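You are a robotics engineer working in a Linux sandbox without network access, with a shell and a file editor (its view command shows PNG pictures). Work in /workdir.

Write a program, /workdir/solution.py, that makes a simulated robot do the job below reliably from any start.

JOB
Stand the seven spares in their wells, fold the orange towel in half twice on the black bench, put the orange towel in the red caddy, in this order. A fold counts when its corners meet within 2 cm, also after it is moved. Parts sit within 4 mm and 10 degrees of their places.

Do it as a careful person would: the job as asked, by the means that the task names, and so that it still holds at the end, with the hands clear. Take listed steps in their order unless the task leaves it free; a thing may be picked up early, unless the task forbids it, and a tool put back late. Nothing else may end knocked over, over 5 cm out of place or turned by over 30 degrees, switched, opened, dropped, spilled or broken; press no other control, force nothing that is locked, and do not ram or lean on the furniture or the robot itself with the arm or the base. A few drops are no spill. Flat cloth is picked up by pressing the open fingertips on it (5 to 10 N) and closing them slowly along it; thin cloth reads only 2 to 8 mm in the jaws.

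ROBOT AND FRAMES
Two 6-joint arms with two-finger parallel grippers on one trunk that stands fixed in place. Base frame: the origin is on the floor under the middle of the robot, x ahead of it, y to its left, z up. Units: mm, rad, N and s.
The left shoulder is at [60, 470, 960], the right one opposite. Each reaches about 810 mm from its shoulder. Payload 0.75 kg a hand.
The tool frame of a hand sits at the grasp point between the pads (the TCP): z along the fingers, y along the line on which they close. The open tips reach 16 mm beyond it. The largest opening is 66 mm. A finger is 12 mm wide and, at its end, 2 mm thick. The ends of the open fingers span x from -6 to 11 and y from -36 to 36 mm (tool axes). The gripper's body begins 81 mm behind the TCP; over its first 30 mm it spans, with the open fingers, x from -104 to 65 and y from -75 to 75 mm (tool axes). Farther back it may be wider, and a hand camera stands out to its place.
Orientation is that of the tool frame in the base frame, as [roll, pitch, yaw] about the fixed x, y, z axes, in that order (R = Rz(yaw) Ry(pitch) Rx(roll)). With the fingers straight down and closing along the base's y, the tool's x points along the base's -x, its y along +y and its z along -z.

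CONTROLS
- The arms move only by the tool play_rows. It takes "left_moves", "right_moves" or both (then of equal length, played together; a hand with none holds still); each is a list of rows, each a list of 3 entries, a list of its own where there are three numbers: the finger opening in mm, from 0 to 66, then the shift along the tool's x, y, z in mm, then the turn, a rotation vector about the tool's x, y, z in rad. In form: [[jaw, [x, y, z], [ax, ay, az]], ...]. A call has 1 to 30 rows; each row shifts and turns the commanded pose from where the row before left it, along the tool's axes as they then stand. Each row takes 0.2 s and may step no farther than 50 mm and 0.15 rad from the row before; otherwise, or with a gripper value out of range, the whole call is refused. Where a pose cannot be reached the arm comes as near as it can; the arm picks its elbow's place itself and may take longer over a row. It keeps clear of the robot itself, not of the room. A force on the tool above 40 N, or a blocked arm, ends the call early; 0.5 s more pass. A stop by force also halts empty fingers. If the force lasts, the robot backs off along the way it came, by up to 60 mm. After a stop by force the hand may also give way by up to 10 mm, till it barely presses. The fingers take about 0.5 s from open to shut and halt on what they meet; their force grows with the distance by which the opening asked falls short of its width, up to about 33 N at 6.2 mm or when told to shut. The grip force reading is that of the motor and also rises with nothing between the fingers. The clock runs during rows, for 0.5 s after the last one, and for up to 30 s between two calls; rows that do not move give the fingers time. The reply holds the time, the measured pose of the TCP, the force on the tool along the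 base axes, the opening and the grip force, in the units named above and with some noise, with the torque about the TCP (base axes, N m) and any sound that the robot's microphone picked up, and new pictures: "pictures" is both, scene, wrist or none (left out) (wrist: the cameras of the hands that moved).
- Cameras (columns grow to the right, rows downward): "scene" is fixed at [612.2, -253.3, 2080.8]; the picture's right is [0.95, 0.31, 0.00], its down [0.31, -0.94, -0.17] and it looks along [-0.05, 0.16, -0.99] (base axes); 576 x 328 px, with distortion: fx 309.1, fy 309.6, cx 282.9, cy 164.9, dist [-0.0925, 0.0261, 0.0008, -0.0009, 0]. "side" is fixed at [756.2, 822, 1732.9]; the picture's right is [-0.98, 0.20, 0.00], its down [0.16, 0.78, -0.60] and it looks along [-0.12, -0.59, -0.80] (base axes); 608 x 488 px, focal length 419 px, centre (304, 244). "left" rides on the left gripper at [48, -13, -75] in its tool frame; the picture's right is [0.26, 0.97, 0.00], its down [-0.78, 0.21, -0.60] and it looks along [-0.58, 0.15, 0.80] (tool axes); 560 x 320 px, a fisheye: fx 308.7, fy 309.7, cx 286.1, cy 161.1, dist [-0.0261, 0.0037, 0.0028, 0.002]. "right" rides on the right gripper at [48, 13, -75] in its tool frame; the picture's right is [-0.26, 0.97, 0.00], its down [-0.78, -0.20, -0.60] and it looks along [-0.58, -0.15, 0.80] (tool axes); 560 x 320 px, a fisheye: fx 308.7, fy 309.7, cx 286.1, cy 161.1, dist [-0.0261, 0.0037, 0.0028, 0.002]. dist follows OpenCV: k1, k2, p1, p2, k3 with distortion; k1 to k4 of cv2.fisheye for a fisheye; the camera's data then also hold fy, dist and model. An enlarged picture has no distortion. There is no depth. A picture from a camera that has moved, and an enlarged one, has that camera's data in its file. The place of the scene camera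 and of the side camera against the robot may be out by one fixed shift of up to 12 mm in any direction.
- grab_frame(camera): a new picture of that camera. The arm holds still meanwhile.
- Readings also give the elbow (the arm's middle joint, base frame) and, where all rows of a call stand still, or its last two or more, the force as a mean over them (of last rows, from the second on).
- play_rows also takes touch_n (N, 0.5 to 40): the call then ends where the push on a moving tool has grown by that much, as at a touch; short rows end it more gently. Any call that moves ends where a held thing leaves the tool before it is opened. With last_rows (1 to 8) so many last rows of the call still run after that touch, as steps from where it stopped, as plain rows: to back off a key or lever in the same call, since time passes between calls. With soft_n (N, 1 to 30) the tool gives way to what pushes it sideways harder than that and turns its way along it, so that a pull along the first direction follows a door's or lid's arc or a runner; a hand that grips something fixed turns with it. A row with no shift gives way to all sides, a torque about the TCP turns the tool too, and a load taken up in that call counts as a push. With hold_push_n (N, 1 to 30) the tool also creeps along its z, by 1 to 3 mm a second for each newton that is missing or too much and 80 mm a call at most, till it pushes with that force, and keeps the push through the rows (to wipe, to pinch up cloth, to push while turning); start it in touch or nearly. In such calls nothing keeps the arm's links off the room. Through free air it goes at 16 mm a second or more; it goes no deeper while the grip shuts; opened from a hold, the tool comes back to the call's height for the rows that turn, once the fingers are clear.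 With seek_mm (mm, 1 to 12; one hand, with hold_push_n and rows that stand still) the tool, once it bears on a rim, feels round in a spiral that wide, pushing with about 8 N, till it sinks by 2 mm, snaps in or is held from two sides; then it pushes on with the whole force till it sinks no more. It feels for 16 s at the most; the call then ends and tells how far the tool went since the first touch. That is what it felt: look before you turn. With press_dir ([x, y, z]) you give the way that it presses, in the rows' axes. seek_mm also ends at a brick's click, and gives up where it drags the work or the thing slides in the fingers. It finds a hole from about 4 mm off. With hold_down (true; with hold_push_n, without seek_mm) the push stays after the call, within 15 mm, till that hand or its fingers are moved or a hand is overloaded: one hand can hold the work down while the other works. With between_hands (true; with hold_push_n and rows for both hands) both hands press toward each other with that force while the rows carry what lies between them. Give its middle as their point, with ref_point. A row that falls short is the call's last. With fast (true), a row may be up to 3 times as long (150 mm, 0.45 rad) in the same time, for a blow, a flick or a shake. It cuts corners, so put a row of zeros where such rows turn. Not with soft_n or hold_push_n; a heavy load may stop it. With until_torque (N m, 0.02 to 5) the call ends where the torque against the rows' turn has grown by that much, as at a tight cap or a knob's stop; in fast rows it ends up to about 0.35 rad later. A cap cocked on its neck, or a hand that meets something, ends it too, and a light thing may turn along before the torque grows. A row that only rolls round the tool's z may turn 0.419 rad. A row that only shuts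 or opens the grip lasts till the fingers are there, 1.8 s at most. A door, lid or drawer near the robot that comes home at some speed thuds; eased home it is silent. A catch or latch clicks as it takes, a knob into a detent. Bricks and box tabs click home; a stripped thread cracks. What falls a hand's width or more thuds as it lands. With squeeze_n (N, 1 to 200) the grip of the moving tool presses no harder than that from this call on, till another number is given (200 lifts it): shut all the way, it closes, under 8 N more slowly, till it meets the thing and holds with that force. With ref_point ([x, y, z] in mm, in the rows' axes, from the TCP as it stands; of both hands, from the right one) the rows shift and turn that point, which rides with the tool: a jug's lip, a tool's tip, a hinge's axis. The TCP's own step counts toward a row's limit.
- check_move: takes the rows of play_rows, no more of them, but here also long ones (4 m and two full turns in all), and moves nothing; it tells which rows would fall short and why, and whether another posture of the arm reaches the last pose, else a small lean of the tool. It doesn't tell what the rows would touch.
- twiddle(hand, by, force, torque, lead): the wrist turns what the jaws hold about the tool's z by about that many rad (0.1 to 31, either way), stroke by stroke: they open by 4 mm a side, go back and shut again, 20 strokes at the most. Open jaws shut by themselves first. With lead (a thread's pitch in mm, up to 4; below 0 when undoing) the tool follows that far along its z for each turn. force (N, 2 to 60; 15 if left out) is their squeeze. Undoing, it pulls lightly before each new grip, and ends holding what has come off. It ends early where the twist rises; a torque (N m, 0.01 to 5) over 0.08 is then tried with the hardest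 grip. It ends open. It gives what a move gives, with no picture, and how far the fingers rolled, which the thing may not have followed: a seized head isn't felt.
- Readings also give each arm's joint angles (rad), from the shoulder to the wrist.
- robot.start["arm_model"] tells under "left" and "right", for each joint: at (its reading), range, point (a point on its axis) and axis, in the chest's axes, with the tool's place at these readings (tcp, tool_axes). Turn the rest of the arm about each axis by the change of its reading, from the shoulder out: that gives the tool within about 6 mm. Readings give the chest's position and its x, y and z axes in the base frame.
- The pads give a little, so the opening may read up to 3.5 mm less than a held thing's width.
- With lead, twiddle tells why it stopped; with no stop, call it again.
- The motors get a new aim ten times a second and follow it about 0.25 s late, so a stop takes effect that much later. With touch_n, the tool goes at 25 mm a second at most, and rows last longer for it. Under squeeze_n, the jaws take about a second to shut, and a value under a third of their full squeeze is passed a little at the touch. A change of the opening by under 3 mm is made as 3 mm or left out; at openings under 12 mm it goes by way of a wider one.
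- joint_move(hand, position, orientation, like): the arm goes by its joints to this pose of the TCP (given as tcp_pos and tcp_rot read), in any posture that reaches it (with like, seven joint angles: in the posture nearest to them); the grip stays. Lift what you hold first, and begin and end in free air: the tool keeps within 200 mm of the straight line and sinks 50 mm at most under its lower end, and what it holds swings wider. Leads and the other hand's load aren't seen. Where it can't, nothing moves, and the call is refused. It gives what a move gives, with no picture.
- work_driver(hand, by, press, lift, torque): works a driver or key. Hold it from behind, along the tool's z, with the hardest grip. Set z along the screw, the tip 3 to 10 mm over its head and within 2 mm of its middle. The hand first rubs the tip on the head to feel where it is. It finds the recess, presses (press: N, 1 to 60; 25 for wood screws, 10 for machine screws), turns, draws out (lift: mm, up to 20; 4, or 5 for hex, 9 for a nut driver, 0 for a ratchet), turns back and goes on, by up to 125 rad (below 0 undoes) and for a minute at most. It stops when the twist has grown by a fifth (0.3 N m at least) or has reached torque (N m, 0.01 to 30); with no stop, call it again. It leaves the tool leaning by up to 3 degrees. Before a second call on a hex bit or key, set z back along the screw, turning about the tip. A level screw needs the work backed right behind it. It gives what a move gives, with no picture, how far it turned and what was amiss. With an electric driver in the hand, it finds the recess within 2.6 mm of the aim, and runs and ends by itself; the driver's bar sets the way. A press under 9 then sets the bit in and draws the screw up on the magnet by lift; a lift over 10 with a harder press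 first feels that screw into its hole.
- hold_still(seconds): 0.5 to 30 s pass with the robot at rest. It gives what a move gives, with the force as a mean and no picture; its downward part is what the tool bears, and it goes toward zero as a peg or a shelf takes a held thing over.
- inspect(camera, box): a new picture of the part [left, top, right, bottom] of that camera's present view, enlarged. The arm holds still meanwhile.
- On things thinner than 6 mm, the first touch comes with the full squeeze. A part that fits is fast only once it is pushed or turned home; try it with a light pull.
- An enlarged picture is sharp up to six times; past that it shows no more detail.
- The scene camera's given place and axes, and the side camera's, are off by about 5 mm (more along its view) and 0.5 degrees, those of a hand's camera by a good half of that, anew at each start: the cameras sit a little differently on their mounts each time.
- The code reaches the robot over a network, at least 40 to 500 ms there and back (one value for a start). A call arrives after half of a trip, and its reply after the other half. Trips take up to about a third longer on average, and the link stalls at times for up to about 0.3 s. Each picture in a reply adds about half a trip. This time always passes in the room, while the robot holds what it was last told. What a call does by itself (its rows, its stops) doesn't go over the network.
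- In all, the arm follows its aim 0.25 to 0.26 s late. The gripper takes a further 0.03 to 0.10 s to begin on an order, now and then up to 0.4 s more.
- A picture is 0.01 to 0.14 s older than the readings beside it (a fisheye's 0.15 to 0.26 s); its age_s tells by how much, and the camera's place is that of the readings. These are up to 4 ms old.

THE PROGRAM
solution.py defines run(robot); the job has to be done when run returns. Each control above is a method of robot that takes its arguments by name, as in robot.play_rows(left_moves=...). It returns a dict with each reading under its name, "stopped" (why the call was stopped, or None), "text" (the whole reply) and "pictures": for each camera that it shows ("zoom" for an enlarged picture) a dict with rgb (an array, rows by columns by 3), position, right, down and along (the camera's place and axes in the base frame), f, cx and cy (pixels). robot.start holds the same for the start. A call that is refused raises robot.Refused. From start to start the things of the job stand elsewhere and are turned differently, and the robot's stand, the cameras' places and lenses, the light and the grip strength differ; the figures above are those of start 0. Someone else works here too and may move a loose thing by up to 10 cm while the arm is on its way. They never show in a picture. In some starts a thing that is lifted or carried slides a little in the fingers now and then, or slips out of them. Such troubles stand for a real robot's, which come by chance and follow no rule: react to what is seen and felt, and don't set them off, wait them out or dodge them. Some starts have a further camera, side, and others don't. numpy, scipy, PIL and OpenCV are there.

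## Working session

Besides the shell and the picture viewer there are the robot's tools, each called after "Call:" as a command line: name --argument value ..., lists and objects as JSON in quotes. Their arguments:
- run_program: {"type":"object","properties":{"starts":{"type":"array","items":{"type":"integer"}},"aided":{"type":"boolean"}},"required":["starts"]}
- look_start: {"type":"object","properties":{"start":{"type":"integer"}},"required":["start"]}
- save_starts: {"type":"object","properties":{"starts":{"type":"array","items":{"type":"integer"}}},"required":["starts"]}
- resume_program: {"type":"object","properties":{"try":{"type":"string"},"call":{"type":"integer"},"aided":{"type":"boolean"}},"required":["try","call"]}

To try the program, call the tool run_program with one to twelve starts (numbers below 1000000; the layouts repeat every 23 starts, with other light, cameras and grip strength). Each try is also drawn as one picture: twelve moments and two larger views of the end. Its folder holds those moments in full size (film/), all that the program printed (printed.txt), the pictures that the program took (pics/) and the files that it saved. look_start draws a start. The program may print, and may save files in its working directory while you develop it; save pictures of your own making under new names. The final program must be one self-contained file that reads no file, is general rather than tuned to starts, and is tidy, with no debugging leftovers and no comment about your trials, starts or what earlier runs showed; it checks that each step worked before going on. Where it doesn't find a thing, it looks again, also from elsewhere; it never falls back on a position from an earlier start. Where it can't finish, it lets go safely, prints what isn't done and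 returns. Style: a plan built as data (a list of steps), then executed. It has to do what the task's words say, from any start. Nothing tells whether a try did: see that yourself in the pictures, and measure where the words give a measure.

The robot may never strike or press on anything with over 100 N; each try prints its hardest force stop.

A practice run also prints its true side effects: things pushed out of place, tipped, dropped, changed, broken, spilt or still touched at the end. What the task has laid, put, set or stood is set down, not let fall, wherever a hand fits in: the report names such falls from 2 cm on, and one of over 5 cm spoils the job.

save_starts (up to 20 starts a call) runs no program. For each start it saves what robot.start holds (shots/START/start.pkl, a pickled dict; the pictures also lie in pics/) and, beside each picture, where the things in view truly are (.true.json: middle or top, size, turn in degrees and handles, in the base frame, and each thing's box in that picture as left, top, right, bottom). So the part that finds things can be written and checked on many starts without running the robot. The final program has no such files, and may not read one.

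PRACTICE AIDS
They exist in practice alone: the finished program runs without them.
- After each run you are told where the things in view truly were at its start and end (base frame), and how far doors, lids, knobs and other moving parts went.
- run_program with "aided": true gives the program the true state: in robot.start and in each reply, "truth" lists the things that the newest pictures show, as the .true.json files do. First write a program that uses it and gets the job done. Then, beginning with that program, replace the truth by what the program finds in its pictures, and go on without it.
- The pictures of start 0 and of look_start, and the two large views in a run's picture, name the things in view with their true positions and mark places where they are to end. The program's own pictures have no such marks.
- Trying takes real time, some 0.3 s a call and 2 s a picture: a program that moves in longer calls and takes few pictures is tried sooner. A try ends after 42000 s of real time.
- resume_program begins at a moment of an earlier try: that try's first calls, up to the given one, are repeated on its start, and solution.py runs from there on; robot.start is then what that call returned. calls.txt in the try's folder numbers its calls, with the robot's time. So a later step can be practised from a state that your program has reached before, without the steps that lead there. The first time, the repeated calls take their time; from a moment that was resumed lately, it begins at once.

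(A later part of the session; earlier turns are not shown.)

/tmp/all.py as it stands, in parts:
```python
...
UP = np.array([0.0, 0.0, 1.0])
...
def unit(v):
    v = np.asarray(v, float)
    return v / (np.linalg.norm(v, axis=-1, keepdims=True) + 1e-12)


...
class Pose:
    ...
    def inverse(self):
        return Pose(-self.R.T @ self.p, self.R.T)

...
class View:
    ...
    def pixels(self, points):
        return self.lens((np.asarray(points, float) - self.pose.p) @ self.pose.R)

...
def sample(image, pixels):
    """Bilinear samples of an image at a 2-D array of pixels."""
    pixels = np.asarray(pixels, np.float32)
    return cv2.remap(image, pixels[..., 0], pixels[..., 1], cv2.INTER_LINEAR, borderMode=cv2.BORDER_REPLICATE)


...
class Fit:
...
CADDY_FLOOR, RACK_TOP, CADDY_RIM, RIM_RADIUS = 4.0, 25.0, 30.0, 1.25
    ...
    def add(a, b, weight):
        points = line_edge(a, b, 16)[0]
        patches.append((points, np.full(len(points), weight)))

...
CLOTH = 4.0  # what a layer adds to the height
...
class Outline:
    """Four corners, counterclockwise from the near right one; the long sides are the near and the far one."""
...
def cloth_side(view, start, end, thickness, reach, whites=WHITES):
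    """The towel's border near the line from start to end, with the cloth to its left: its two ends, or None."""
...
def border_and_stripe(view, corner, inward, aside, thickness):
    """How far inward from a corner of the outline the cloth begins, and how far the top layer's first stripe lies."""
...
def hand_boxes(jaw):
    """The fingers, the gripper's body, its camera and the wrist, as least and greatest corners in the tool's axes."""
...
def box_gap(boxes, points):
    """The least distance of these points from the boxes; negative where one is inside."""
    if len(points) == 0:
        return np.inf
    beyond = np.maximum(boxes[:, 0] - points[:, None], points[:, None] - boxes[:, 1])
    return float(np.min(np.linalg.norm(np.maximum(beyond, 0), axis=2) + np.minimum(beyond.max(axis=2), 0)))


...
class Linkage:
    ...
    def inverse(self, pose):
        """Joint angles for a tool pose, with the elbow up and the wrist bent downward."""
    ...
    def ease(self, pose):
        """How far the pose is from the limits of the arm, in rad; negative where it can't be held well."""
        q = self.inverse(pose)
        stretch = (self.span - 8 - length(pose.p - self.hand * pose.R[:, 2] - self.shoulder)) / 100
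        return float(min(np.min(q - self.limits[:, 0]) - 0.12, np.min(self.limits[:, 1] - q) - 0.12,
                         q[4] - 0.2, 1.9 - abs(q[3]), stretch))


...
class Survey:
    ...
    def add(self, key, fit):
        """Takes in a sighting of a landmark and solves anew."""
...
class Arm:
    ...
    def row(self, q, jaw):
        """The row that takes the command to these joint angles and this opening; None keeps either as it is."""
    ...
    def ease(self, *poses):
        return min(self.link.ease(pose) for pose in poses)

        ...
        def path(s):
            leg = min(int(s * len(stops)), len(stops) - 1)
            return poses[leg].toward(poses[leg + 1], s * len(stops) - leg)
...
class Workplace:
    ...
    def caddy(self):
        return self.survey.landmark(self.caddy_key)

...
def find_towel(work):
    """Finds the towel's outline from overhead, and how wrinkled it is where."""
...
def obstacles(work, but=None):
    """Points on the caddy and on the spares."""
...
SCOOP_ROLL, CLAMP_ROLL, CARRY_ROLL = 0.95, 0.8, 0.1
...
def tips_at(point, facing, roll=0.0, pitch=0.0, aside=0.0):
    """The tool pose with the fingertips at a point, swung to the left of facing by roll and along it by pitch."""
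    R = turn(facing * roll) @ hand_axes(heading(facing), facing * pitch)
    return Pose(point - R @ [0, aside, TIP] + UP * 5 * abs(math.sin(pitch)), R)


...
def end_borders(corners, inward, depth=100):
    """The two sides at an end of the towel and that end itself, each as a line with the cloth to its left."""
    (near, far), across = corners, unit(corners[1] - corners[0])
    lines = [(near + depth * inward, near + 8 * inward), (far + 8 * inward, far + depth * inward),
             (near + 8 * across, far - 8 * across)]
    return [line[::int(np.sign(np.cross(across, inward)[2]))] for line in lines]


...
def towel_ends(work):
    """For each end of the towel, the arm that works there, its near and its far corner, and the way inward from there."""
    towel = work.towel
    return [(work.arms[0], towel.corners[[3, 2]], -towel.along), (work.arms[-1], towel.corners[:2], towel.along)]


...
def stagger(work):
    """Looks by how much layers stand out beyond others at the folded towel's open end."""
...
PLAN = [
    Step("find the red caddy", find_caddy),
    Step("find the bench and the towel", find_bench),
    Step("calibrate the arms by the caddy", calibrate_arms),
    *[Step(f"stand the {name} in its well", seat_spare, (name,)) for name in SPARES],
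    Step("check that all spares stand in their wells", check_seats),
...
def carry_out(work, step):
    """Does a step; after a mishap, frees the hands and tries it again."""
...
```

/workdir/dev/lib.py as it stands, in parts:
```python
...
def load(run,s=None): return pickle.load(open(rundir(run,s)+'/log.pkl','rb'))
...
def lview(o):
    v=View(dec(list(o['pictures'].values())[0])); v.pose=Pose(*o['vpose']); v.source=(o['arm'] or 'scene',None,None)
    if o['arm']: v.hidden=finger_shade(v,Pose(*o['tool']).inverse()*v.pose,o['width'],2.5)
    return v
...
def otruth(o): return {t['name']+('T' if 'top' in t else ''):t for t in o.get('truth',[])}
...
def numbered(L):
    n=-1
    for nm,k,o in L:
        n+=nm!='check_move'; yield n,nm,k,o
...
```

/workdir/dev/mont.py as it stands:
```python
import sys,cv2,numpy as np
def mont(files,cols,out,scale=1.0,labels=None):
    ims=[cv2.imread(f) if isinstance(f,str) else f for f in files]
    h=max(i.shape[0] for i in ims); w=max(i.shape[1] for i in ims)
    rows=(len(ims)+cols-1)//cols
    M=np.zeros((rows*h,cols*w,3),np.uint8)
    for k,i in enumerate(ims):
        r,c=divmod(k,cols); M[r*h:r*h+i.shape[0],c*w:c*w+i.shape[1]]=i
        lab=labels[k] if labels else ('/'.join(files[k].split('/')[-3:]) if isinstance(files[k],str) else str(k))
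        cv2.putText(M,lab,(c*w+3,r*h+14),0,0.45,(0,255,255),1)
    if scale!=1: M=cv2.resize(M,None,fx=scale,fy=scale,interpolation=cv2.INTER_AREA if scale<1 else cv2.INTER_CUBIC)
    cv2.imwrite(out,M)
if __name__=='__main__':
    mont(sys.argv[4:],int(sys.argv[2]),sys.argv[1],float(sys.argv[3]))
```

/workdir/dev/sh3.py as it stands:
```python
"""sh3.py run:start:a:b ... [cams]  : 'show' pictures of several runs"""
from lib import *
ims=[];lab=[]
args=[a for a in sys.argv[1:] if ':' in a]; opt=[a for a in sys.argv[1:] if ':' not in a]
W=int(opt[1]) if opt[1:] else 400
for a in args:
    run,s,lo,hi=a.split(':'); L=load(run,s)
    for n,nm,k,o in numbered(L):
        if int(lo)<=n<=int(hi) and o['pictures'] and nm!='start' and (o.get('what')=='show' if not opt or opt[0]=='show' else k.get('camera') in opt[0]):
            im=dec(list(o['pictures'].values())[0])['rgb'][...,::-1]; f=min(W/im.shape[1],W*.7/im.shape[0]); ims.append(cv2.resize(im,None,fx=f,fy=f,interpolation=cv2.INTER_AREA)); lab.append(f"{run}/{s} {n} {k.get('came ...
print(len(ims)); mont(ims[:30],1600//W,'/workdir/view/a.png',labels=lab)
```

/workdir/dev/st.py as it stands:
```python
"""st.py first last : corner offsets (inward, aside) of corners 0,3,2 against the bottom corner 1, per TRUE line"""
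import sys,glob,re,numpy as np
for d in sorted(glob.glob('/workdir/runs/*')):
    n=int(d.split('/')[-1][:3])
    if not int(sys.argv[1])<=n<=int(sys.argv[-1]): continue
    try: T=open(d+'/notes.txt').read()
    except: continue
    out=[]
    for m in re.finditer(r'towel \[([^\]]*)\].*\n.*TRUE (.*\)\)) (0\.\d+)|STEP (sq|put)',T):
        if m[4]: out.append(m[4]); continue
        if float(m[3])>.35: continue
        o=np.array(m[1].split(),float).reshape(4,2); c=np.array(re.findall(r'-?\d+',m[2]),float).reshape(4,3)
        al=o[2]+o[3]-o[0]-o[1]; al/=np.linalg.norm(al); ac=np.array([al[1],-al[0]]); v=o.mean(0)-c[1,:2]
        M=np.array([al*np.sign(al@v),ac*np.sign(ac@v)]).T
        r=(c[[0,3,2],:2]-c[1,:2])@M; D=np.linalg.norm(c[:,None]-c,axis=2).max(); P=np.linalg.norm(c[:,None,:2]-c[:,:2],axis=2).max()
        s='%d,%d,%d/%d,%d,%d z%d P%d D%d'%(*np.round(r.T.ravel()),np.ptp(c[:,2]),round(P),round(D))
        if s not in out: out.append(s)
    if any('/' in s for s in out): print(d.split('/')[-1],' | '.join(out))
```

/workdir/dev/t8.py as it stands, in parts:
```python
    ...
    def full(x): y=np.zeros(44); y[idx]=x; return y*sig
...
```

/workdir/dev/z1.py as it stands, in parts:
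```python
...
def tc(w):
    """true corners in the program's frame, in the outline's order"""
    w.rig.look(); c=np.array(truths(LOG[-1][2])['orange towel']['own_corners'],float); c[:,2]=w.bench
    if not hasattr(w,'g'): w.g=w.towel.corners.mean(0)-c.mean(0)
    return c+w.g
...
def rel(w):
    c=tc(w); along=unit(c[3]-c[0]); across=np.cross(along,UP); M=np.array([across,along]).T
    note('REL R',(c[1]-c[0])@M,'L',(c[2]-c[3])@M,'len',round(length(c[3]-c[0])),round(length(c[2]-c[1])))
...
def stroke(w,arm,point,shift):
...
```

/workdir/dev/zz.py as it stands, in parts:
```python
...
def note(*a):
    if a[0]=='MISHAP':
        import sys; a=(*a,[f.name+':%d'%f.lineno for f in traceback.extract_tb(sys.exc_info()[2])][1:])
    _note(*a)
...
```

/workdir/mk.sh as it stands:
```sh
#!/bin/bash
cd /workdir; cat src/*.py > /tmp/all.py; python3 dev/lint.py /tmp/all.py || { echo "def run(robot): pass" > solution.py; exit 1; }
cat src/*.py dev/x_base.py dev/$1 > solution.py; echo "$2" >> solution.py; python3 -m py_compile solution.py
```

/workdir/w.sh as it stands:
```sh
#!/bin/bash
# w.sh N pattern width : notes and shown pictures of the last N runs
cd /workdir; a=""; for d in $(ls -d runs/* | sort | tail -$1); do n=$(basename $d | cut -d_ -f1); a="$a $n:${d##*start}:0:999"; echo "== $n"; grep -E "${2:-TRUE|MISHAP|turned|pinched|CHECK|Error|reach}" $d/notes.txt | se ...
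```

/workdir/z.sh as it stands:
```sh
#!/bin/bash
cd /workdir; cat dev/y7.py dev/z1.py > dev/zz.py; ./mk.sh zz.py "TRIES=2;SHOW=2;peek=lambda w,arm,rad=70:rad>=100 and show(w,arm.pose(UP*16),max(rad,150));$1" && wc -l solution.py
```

Call:
resume_program --try "093_start287" --call 660 --aided true

```text
start 287: the program ran to its end; ended at 1260 s after 28 calls; force stops 0; side effects: none; picture: runs/141_start287/film.png
truly, at the start (base frame, mm): grease pot middle [566.0, 523.0, 762.0], turned 147.0 degrees; small descaler bottle middle [474.0, 415.0, 780.0], turned -117.0 degrees; yellow thermostat carton middle [655.0, 282.0, 773.0], turned -20.0 degrees; drain valve middle [536.0, 438.0, 766.0], turned -95.0 degrees; anode rod middle [433.0, 334.0, 787.0], turned -82.0 degrees; sealant stick middle [549.0, 342.0, 774.0], turned 52.0 degrees; blue lamp carton middle [484.0, 287.0, 766.0], turned 25.0 degrees; orange towel middle [526.0, 26.0, 743.0], its own corners [[421.0, -187.0, 741.0], [672.0, -158.0, 744.0], [625.0, 237.0, 741.0], [383.0, 210.0, 741.0]], 97% lying open; black bench top [651.0, 5.0, 738.0], turned -88.0 degrees; red caddy top [527.0, -395.0, 742.0], turned -88.0 degrees; red caddy middle [526.0, -359.0, 753.0], turned -88.0 degrees
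truly, at the end (base frame, mm): grease pot middle [662.0, -243.0, 766.0], turned 43.0 degrees; small descaler bottle middle [609.0, -245.0, 784.0], turned 170.0 degrees; yellow thermostat carton middle [562.0, -245.0, 777.0], turned -88.0 degrees; drain valve middle [515.0, -248.0, 770.0], turned -179.0 degrees; anode rod middle [470.0, -250.0, 791.0], turned -159.0 degrees; sealant stick middle [427.0, -250.0, 778.0], turned -25.0 degrees; blue lamp carton middle [382.0, -252.0, 770.0], turned 1.0 degrees; orange towel middle [519.0, -382.0, 756.0], its own corners [[416.0, -349.0, 750.0], [421.0, -348.0, 745.0], [417.0, -349.0, 762.0], [401.0, -358.0, 758.0]], 26% lying open; black bench top [651.0, 5.0, 738.0], turned -88.0 degrees; red caddy top [527.0, -394.0, 742.0], turned -88.0 degrees
```

```bash
cd /workdir && ./w.sh 1 "stagger|MISHAP|slid|pressed|Error|reach|Mishap" 400; python3 dev/st.py 141
```

```text
== 141
[662] stagger 11.50 0.00
[670] pressed ([ 1. -1.6 4.6])
[672] slid [-9.6 -2.7 0. ] [ 3. 0.6 -2.4]
[676] stagger 12.00 0.00
[682] pressed ([-0.3 0.9 5.5])
[684] slid [-7.7 -2.2 0. ] [ 3.1 0.5 -2.4]
[688] stagger 11.50 0.00
3
141_start287 1,-14,3/-2,3,0 z18 P18 D21 | -3,-19,-1/-1,5,1 z17 P20 D24 | -5,-22,-4/0,4,0 z17 P22 D26
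```

View /workdir/view/a.png

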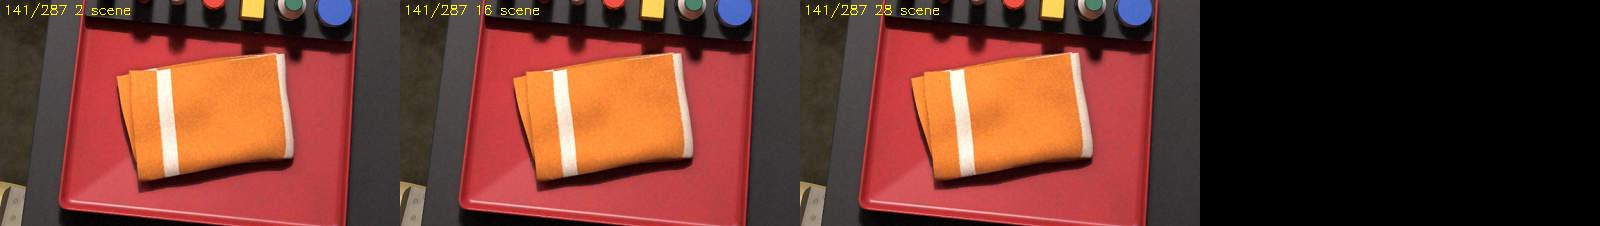

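```bash
cd /workdir && cat >> dev/z1.py <<'E'
def expP(w):
    find_towel(w); w.g=np.zeros(3); c=tc(w); w.g=w.towel.corners[[0,3]].mean(0)-c.mean(0); rel(w)
    for which,a,i,s in PS:
        t=w.towel; arm,corners,inward=towel_ends(w)[which=='R']
        stroke(w,arm,corners[0]+a*t.across+i*inward+2*CLOTH*UP,-s*t.along); find_towel(w); rel(w)
    for step in PLAN[12:15]:
        if 'square' not in step.what: note('STEP',step.what); carry_out(w,step); stagger(w)
E
./z.sh "RESUME=('093_start287',569,12);EXP='expP';SJAW=0.;SPUSH=5;PS=[('R',22,24,13)];show=lambda *a:0"
```

```text
3046 solution.py
```

Call:
resume_program --try "093_start287" --call 569 --aided true

```text
start 287: the program ran to its end; ended at 1173 s after 64 calls; force stops 0; side effects: none; picture: runs/142_start287/film.png
truly, at the start (base frame, mm): grease pot middle [566.0, 523.0, 762.0], turned 147.0 degrees; small descaler bottle middle [474.0, 415.0, 780.0], turned -117.0 degrees; yellow thermostat carton middle [655.0, 282.0, 773.0], turned -20.0 degrees; drain valve middle [536.0, 438.0, 766.0], turned -95.0 degrees; anode rod middle [433.0, 334.0, 787.0], turned -82.0 degrees; sealant stick middle [549.0, 342.0, 774.0], turned 52.0 degrees; blue lamp carton middle [484.0, 287.0, 766.0], turned 25.0 degrees; orange towel middle [526.0, 26.0, 743.0], its own corners [[421.0, -187.0, 741.0], [672.0, -158.0, 744.0], [625.0, 237.0, 741.0], [383.0, 210.0, 741.0]], 97% lying open; black bench top [651.0, 5.0, 738.0], turned -88.0 degrees; red caddy top [527.0, -395.0, 742.0], turned -88.0 degrees; red caddy middle [526.0, -359.0, 753.0], turned -88.0 degrees
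truly, at the end (base frame, mm): grease pot middle [662.0, -243.0, 766.0], turned 43.0 degrees; small descaler bottle middle [609.0, -245.0, 784.0], turned 170.0 degrees; yellow thermostat carton middle [562.0, -245.0, 777.0], turned -88.0 degrees; drain valve middle [515.0, -248.0, 770.0], turned -179.0 degrees; anode rod middle [470.0, -250.0, 791.0], turned -159.0 degrees; sealant stick middle [427.0, -250.0, 778.0], turned -25.0 degrees; blue lamp carton middle [382.0, -252.0, 770.0], turned 1.0 degrees; orange towel middle [525.0, -390.0, 754.0], its own corners [[421.0, -345.0, 751.0], [424.0, -345.0, 745.0], [426.0, -349.0, 764.0], [419.0, -346.0, 758.0]], 26% lying open; black bench top [651.0, 5.0, 738.0], turned -88.0 degrees; red caddy top [527.0, -394.0, 742.0], turned -88.0 degrees
```

```bash
cd /workdir && ./w.sh 1 "REL|TRUE|stagger|MISHAP|slid|pressed|Error|reach|Mishap" 266 | uniq -f1; python3 dev/st.py 142
```

```text
== 142
[571] TRUE ((364 -167 6) (368 -167 1) (360 231 1) (356 231 7)) 0.50 gaps (4 4 398 398 398 398)
[573] REL R [ 4. -0.1] L [ 4. -0.1] len 398 398
[577] pressed ([-0. -0.2 3.9])
[579] slid [ 0.2 -13. -0. ] [-0.9 6.4 0. ]
[583] TRUE ((363 -170 7) (368 -167 1) (360 231 1) (353 227 5)) 0.50 gaps (6 8 398 397 401 394)
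[584] REL R [5.1 2.9] L [7.1 3.8] len 397 398
[586] TRUE ((363 -170 7) (368 -167 1) (360 231 1) (353 227 5)) 0.50 gaps (6 8 398 397 401 394)
[606] TRUE ((339 23 7) (346 24 1) (342 29 19) (339 24 14)) 0.27 gaps (7 6 6 1 7 7)
[608] stagger 2.50 1.67
[611] TRUE ((339 23 7) (346 24 1) (342 29 19) (339 24 14)) 0.27 gaps (7 6 6 1 7 7)
[631] TRUE ((421 -345 11) (424 -345 5) (426 -349 24) (419 -346 18)) 0.26 gaps (3 8 4 2 6 5)
[633] stagger 3.00 0.00
8
142_start287 -1,0,5/-7,-7,-4 z18 P7 D19 | put | -3,-5,1/-1,0,4 z19 P8 D20
```

```bash
cd /workdir/dev && cat > hv.py <<'E'
"""collects the overhead views of the halved and of the open towel"""
from lib import *
D=pickle.load(open('halves.pkl','rb')) if os.path.exists('halves.pkl') else {}
for d in sorted(glob.glob('/workdir/runs/*')):
    b=os.path.basename(d); n=int(b[:3])
    if b in D or not(n in(82,87,90,93) or n>=131) or n in(136,137) or not os.path.exists(d+'/log.pkl'): continue
    D[b]=[]; seen=set()
    for nm,k,o in pickle.load(open(d+'/log.pkl','rb')):
        t=otruth(o).get('orange towel')
        if t and k.get('camera')=='scene' and nm=='inspect' and o.get('what') in('towel','show','end') and (.45<t['lies_open']<.6 or t['lies_open']>.985) and str(t['own_corners']) not in seen and 'corners' in o and len(o['corners'])==4:
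            seen.add(str(t['own_corners'])); D[b].append(o)
pickle.dump(D,open('halves.pkl','wb')); print(sum(map(len,D.values())))
E
python3 hv.py; cat > hw.py <<'E'
from lib import *
D=pickle.load(open('halves.pkl','rb'))
def meas(view,corners,inward):
    near,far=corners; aside=unit(far-near); aside=unit(aside-aside@inward*inward)
    sides=[cloth_side(view,*l,2*CLOTH,25) for l in end_borders(corners+8*inward,inward,40)[:2]]
    if None in sides: return np.full(4,np.nan)
    a,b=np.mean(sides,axis=1); W=(b-a)@aside
    corner=near+(a-near)@aside*aside
    (e,s),(e2,s2),(e3,s3)=[border_and_stripe(view,corner+k*aside,inward,aside,2*CLOTH) for k in(-8,10,50)]
    return W,s2-e,s3-s2,s-e
R=[]
for b,O in D.items():
    for o in O:
        t=otruth(o)['orange towel']; c=np.array(t['own_corners']); v=lview(o); T=Outline(o['corners']); row=[]
        if t['lies_open']>.9: continue
        for ij,inward in(([0,1],T.along),([3,2],-T.along)):
            lo,hi=c[ij] if int(b[:3])>=131 and not b.startswith('142') else c[ij[::-1]]
            row+=[(hi-lo)@T.across,(hi-lo)@inward,*meas(v,T.corners[ij],inward)]
        R.append(row)
        if int(b[:3])>=int(sys.argv[1]) or max(abs(row[0]),abs(row[6]))>11: print(b,np.round(row).astype(int))
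R=np.array(R).reshape(-1,6); k=(abs(R[:,0])<11)&(abs(R[:,1])<5)
for n,x in(('2W-|d|',2*R[k,2]-abs(R[k,0])),('hem',R[k,3]-np.maximum(R[k,1],0)),('slope',R[k,4])): print(n,np.nanpercentile(x,[0,5,25,50,75,95,100]),np.isnan(x).sum(),len(x))
E
python3 hw.py 131
```

```text
13
131_start274 [ 10  19 133  74  -9  62 -44  22 145  41  -3  44]
135_start274 [ 10  10 132  62  -2  62 -44  22 145  40  -3  44]
135_start274 [  9   9 131  64  -2  63 -41   8 142  42   0  44]
135_start274 [ 10   8 131  64   0  63 -33   8 135  42  -1  42]
138_start274 [-12  13 129  67  -1  69 -10  18 129  54  -6  56]
138_start274 [ -4   3 126  60   3  62   1   2 128  44   0  45]
139_start274 [ 22  11 139  68  -3  61  -4  10 123  49   0  48]
139_start274 [  9   8 131  66  -2  66  -1   0 122  44   3  44]
140_start274 [  2   2 126  60   2  61 -10  16 128  51  -4  54]
140_start274 [  3   3 126  60   2  62  -1   5 126  44   0  44]
142_start287 [ -4   0 132  62   0  62  -4   0 123  46   2  46]
142_start287 [ -5  -3 133  62   2  60  -7   4 125  46   0  46]
2W-|d| [241.86 241.9  243.46 249.44 254.12 260.9  260.91] 0 10
hem [39.03 40.43 42.93 51.8  57.53 61.97 62.  ] 0 10
slope [-0.5  -0.28  0.12  1.5   1.88  3.    3.  ] 0 10
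```

```bash
cd /workdir/dev && python3 - <<'E'
from lib import *
print([ (os.path.basename(d)[:3]) for d in sorted(glob.glob('/workdir/runs/*')) if os.path.exists(d+'/log.pkl')][::4])
L=load(93,287)
for n,nm,k,o in numbered(L):
    t=otruth(o).get('orange towel')
    if t and 555<n<580: print(n,nm,k.get('camera'),o.get('what'),t['lies_open'],'corners' in o)
E
df -h /workdir | tail -1
```

```text
['005', '006', '008', '010', '014', '018', '022', '026', '026', '026', '028', '034', '038', '042', '046', '050', '054', '058', '063', '063', '063', '075', '085', '092', '098', '102', '106', '110', '113', '113', '118', '119', '121', '127', '131', '135', '139']
/dev/vda        252G   13G   70G  15% /Traceback (most recent call last):
  File "<stdin>", line 3, in <module>
  File "/workdir/dev/lib.py", line 11, in load
    def load(run,s=None): return pickle.load(open(rundir(run,s)+'/log.pkl','rb'))
                                             ~~~~^^^^^^^^^^^^^^^^^^^^^^^^^^^^^^^
FileNotFoundError: [Errno 2] No such file or directory: '/workdir/runs/093_start287/log.pkl'
```

```bash
cd /workdir/dev && sed -i 's/n in(82,87,90,93)/n in(63,75,113,119)/' hv.py && python3 hv.py && python3 hw.py 0 | grep -v "^1[34]" && cat > hx.py <<'E'
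from lib import *
D=pickle.load(open('halves.pkl','rb')); ims=[];lab=[]
for b,O in D.items():
    if not int(sys.argv[1])<=int(b[:3])<=int(sys.argv[2]): continue
    for o in [o for o in O if otruth(o)['orange towel']['lies_open']<.9][-1:]:
        t=otruth(o)['orange towel']; c=np.array(t['own_corners']); v=lview(o); T=Outline(o['corners'])
        for ij,inward in(([0,1],T.along),([3,2],-T.along)):
            lo,hi=sorted(c[ij],key=lambda p:p[2])
            g=T.corners[ij[0]]+np.arange(-12,88,.55)[:,None,None]*inward+np.arange(-12,60,.55)[:,None]*T.across+7*UP
            im=sample(v.rgb.astype(np.float32),v.pixels(g)); l=np.log(im+10).sum(2); l=np.clip(128+400*(l-np.median(l[35:80,40:])),0,255).astype(np.uint8)
            ims.append(cv2.cvtColor(l,cv2.COLOR_GRAY2BGR)); lab.append('%s %d,%d'%(b[:3],(hi-lo)@T.across,(hi-lo)@inward))
mont(ims,12,'/workdir/view/a.png',labels=lab)
E
python3 hx.py 113 142
```

```text
41
075_start165 [                  -2                    0                  126                   62                    0                   62                   -3                    0
 -9223372036854775808 -9223372036854775808 -9223372036854775808 -9223372036854775808]
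113_start1056 [ -9   3 128  66   0  66   1 -13 127  46   0  44]
113_start1079 [-203  -81  177   62    2   62   -3    1  129   41    5   40]
113_start1148 [-16 -12 133  56   1  57 -17  13 123  58  16  54]
113_start1148 [                 -16                  -18                  135                   61                    2                   62                  -38                   16
 -9223372036854775808 -9223372036854775808 -9223372036854775808 -9223372036854775808]
113_start136 [ -2  -4 134  66   0  66  -7   1 129  44   2  42]
113_start159 [ -9   9 131  70   0  70  -5  -5 126  26  -3  30]
113_start44 [                 -11                   -2                  132                   62                   -2                   64                  -13                    3
 -9223372036854775808 -9223372036854775808 -9223372036854775808 -9223372036854775808]
119_start1056 [ -6   0 130  62   0  62  -1   0 127  46   0  44]
119_start1148 [ -6 -18 132  59   0  60 -20   4 130  44   0  43]
119_start136 [-15   9 133  65   0  66   2 -30 121  28   0  30]
119_start159 [ -5   3 131  64   2  64  -2 -22 128  41   0  41]
119_start274 [-10   6 133  66   0  66  -9  -6 129  46   1  44]
119_start44 [                 -16                  -36                  132                   60                   -3                   62                  -13                   15
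 -9223372036854775808 -9223372036854775808 -9223372036854775808 -9223372036854775808]
119_start44 [ -7  -3 134  62   0  62 -21  -6 124  40  -4  42]
2W-|d| [241.86 241.96 247.73 251.6  254.72 260.91 266.15] 1 22
hem [26.5  39.03 42.82 57.35 62.   63.23 65.5 ] 1 22
slope [-3.  -2.5  0.   0.5  1.5  3.   5. ] 1 22/workdir/dev/hw.py:20: RuntimeWarning: invalid value encountered in cast
  if int(b[:3])>=int(sys.argv[1]) or max(abs(row[0]),abs(row[6]))>11: print(b,np.round(row).astype(int))
```

View /workdir/view/a.png

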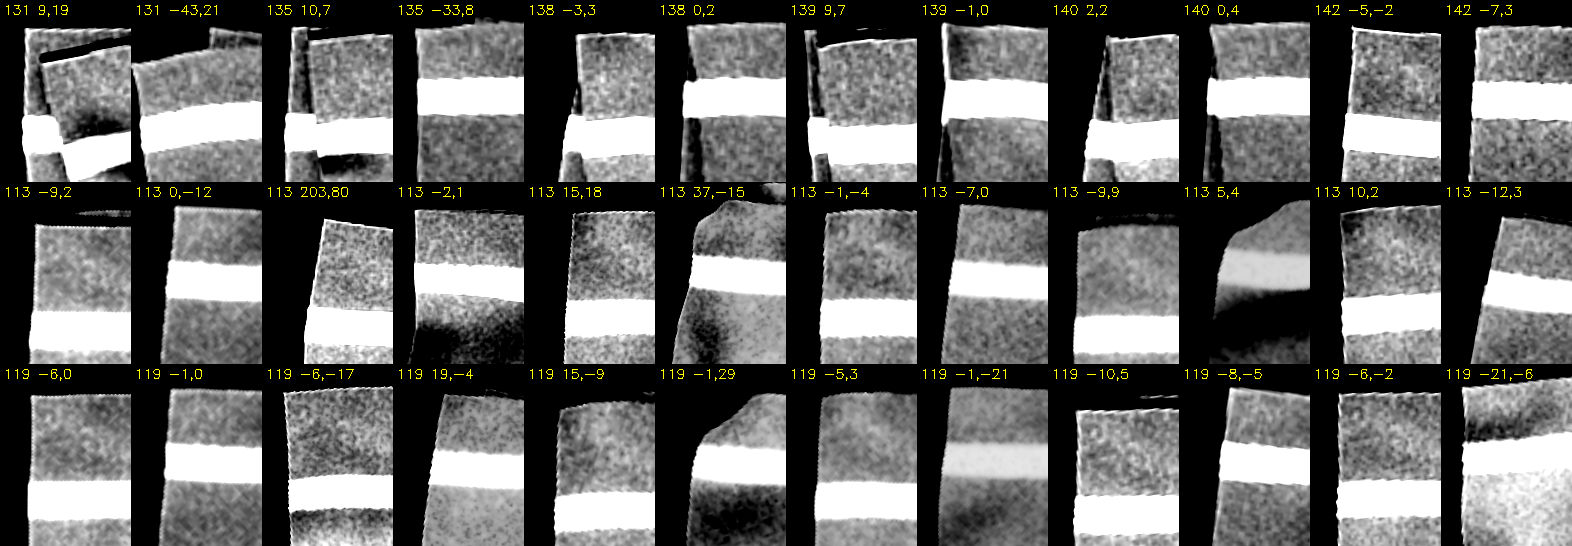

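```bash
cd /workdir && grep -n "^CADDY_HALF\|^RACK_EDGE\|^CADDY_\|RACK_TOP *=\|^OVER_ALL" src/*.py; cat > dev/ckl.py <<'E'
from lib import *
import types
def ckload(run,n):
    G=globals()
    class U(pickle.Unpickler):
        def persistent_load(s,i): return None if i=='ROBOT' else G[i]
    return U(open(f'/workdir/runs/{run}/ck{n}.pkl','rb')).load()
E
cd dev; python3 - <<'E'
from ckl import *
w=ckload('130_start319',23); arm=w.arms[0]; print(arm.link.span,arm.link.hand,w.caddy.inverse()(arm.link.shoulder))
things=obstacles(w); boxes=hand_boxes(44)
ahead,facing=w.caddy.R[:,0],-w.caddy.R[:,1]
for y in(-18,0,18):
  out=[]
  for x,h,roll in ((10,305,.1),(110, 305, CARRY_ROLL), (190, 200, CARRY_ROLL), (205, 160, 0.2), (140, 90, 0.5), (50, 25, 0.6), (0, 14, 0.6),(-48, 30, 0.1), (-48, 130, 0)):
    P=w.caddy([-105+x,y,CADDY_FLOOR+h])
    p=next((p for p in np.arange(0,1.5,.04) if arm.ease(tips_at(P,facing,roll,p))>0),9)
    p2=next((p for p in np.arange(0,1.5,.04) if max(arm.ease(tips_at(P,facing,r,p)) for r in np.arange(0,1.1,.1))>0),9)
    out.append('%.2f/%.2f:%d'%(p,p2,box_gap(boxes,tips_at(P,facing,roll,p).inverse()(things))))
  print(y,*out)
E
```

```text
src/30_caddy.py:4:CADDY_HALF = np.array([170.0, 150.0])
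src/30_caddy.py:5:CADDY_FLOOR, RACK_TOP, CADDY_RIM, RIM_RADIUS = 4.0, 25.0, 30.0, 1.25
src/30_caddy.py:6:RACK_EDGE, WELL_ROW, WELL_DEPTH = 75.0, 110.5, RACK_TOP - CADDY_FLOOR
src/86_handling.py:3:OVER_ALL = 135.0  # height of the grasp point at which the fingertips pass over any spare
605.9201421386217 199.7133388367402 [-246.13  651.59  212.97]
-18 0.76/0.52:228 0.92/0.56:207 1.00/0.52:109 0.92/0.52:73 0.56/0.52:18 0.52/0.48:1 0.48/0.48:2 0.44/0.40:5 0.44/0.40:103
0 0.68/0.44:235 0.84/0.48:214 0.88/0.44:119 0.80/0.44:82 0.44/0.40:17 0.40/0.40:0 0.40/0.36:2 0.32/0.32:5 0.36/0.32:103
18 0.60/0.36:228 0.76/0.40:222 0.76/0.32:130 0.72/0.32:90 0.36/0.28:22 0.28/0.28:-3 0.28/0.28:0 0.24/0.24:5 0.28/0.20:100
```

```bash
cd /workdir && ls && ls src dev && wc -l src/* && cat r.sh z.sh && cat dev/y7.py
```

```text
__pycache__
dev
f.sh
g.sh
m.sh
mk.sh
n.sh
pics
r.sh
runs
shots
solution.py
src
start0
v.sh
view
w.sh
z.sh
dev:
cal.pkl
cal2.pkl
cal3.pkl
ckl.py
counter
dry.py
e.py
e70.py
e71.py
e72.py
ed.py
ev.sh
f1.pkl
fin.py
final.py
final_v1.py
final_v2.py
final_v3.py
final_v4.py
fits.py
h1.py
h2.py
h3.py
h4.py
h5.py
h6.py
h7.py
halves.pkl
heldfits.pkl
hv.py
hw.py
hx.py
kin0.py
lib.py
lint.py
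lyingset.pkl
mont.py
pp.py
pq.py
raw.py
replay.py
rp.py
sh2.py
sh3.py
sh4.py
show.py
sm.py
src_v3
src_v4
src_v5
st.py
sum.py
t.py
t1.py
t10.py
t100.py
t11.py
t12.py
t13.py
t14.py
t15.py
t16.py
t2.py
t20.py
t21.py
t22.py
t23.py
t24.py
t25.py
t26.py
t27.py
t28.py
t29.py
t3.py
t30.py
t31.py
t32.py
t33.py
t34.py
t35.py
t36.py
t37.py
t38.py
t39.py
t4.py
t40.py
t41.py
t42.py
t43.py
t5.py
t50.py
t51.py
t52.py
t53.py
t54.py
t55.py
t56.py
t57.py
t58.py
t59.py
t6.py
t60.py
t61.py
t62.py
t63.py
t64.py
t65.py
t66.py
t67.py
t68.py
t7.py
t70.py
t71.py
t72.py
t73.py
t74.py
t75.py
t76.py
t77.py
t78.py
t79.py
t7b.py
t8.py
t80.py
t81.py
t82.py
t83.py
t84.py
t85.py
t9.py
t90.py
t91.py
t92.py
t93.py
t94.py
t95.py
t96.py
t97.py
t98.py
t99.py
tw.py
tw2.py
tw3.py
tw4.py
tw5.py
tw6.py
tw7.py
x1.py
x2.py
x3.py
x4.py
x5.py
x6.py
x7.py
x8.py
x9.py
x_base.py
x_towel.py
y1.py
y2.py
y3.py
y4.py
y5.py
y6.py
y7.py
z1.py
zz.py

src:
00_head.py
10_geometry.py
20_edges.py
30_caddy.py
35_spares.py
37_spotting.py
38_cloth.py
40_fingers.py
50_kinematics.py
60_survey.py
70_rig.py
80_scene.py
82_stock.py
84_hops.py
86_handling.py
88_cloth_handling.py
90_towel.py
95_plan.py
    19 src/00_head.py
   169 src/10_geometry.py
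   147 src/20_edges.py
   103 src/30_caddy.py
   148 src/35_spares.py
   156 src/37_spotting.py
   176 src/38_cloth.py
    43 src/40_fingers.py
    62 src/50_kinematics.py
   127 src/60_survey.py
   312 src/70_rig.py
   156 src/80_scene.py
   168 src/82_stock.py
   146 src/84_hops.py
   324 src/86_handling.py
   195 src/88_cloth_handling.py
   282 src/90_towel.py
    62 src/95_plan.py
  2795 total
#!/bin/bash
cd /workdir; ./mk.sh y7.py "TRIES=2;SHOW=2;peek=lambda w,arm,rad=70:rad>=100 and show(w,arm.pose(UP*16),max(rad,150));$1" && wc -l solution.py
#!/bin/bash
cd /workdir; cat dev/y7.py dev/z1.py > dev/zz.py; ./mk.sh zz.py "TRIES=2;SHOW=2;peek=lambda w,arm,rad=70:rad>=100 and show(w,arm.pose(UP*16),max(rad,150));$1" && wc -l solution.py
import traceback
def run(robot):
    r=Rec(robot)
    try:
        first=0
        if globals().get("VARIANTS"): variant(*VARIANTS)
        if globals().get('RESUME'):
            run_,n,first=RESUME(robot) if callable(RESUME) else RESUME; w=restore(r,run_,n)
        else:
            if 'left' not in r.start['pictures']:
                r.start=dict(r.start); r.start['pictures']={}
                for c in ('scene','left','right','side'):
                    try: r.start['pictures'].update(r.grab_frame(camera=c)['pictures'])
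                    except r.Refused: print('no',c)
            w=Workplace(r)
            if globals().get('FRESH'):
                w.seated=set(SPARES)
                for step in PLAN[:3]: carry_out(w,step)
                w.spares={name: seat_of(w.caddy, name) for name in SPARES}; first=FRESH
                rough=w.roughness; w.roughness=None; checkpoint(w,'fresh'); w.roughness=rough
        if globals().get('EXP'): globals()[EXP](w); return
        for step in PLAN[first:globals().get('UPTO',99)]:
            t=time.time(); c=time.process_time(); note('STEP',step.what)
            try: carry_out(w,step)
            except Unfinished as e: note('UNFINISHED',e); print('UNFINISHED',step.what,e); break
            rough=w.roughness; w.roughness=None; checkpoint(w,'%.0fs'%(time.time()-t)); w.roughness=rough
    except Exception: note(traceback.format_exc()); print(traceback.format_exc()[-90:])
    finally: save()

_he=halve_ends
def halve_ends(work,ends,lay):
    _he(work,ends,lay); rough=work.roughness; work.roughness=None; work.halved_ends+=1; checkpoint(work); work.halved_ends-=1; work.roughness=rough

_note=note
def note(*a):
    if a[0]=='MISHAP':
        import sys; a=(*a,[f.name+':%d'%f.lineno for f in traceback.extract_tb(sys.exc_info()[2])][1:])
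    _note(*a)
def ck(w,label=''):
    rough=w.roughness; w.roughness=None; checkpoint(w,label); w.roughness=rough
```

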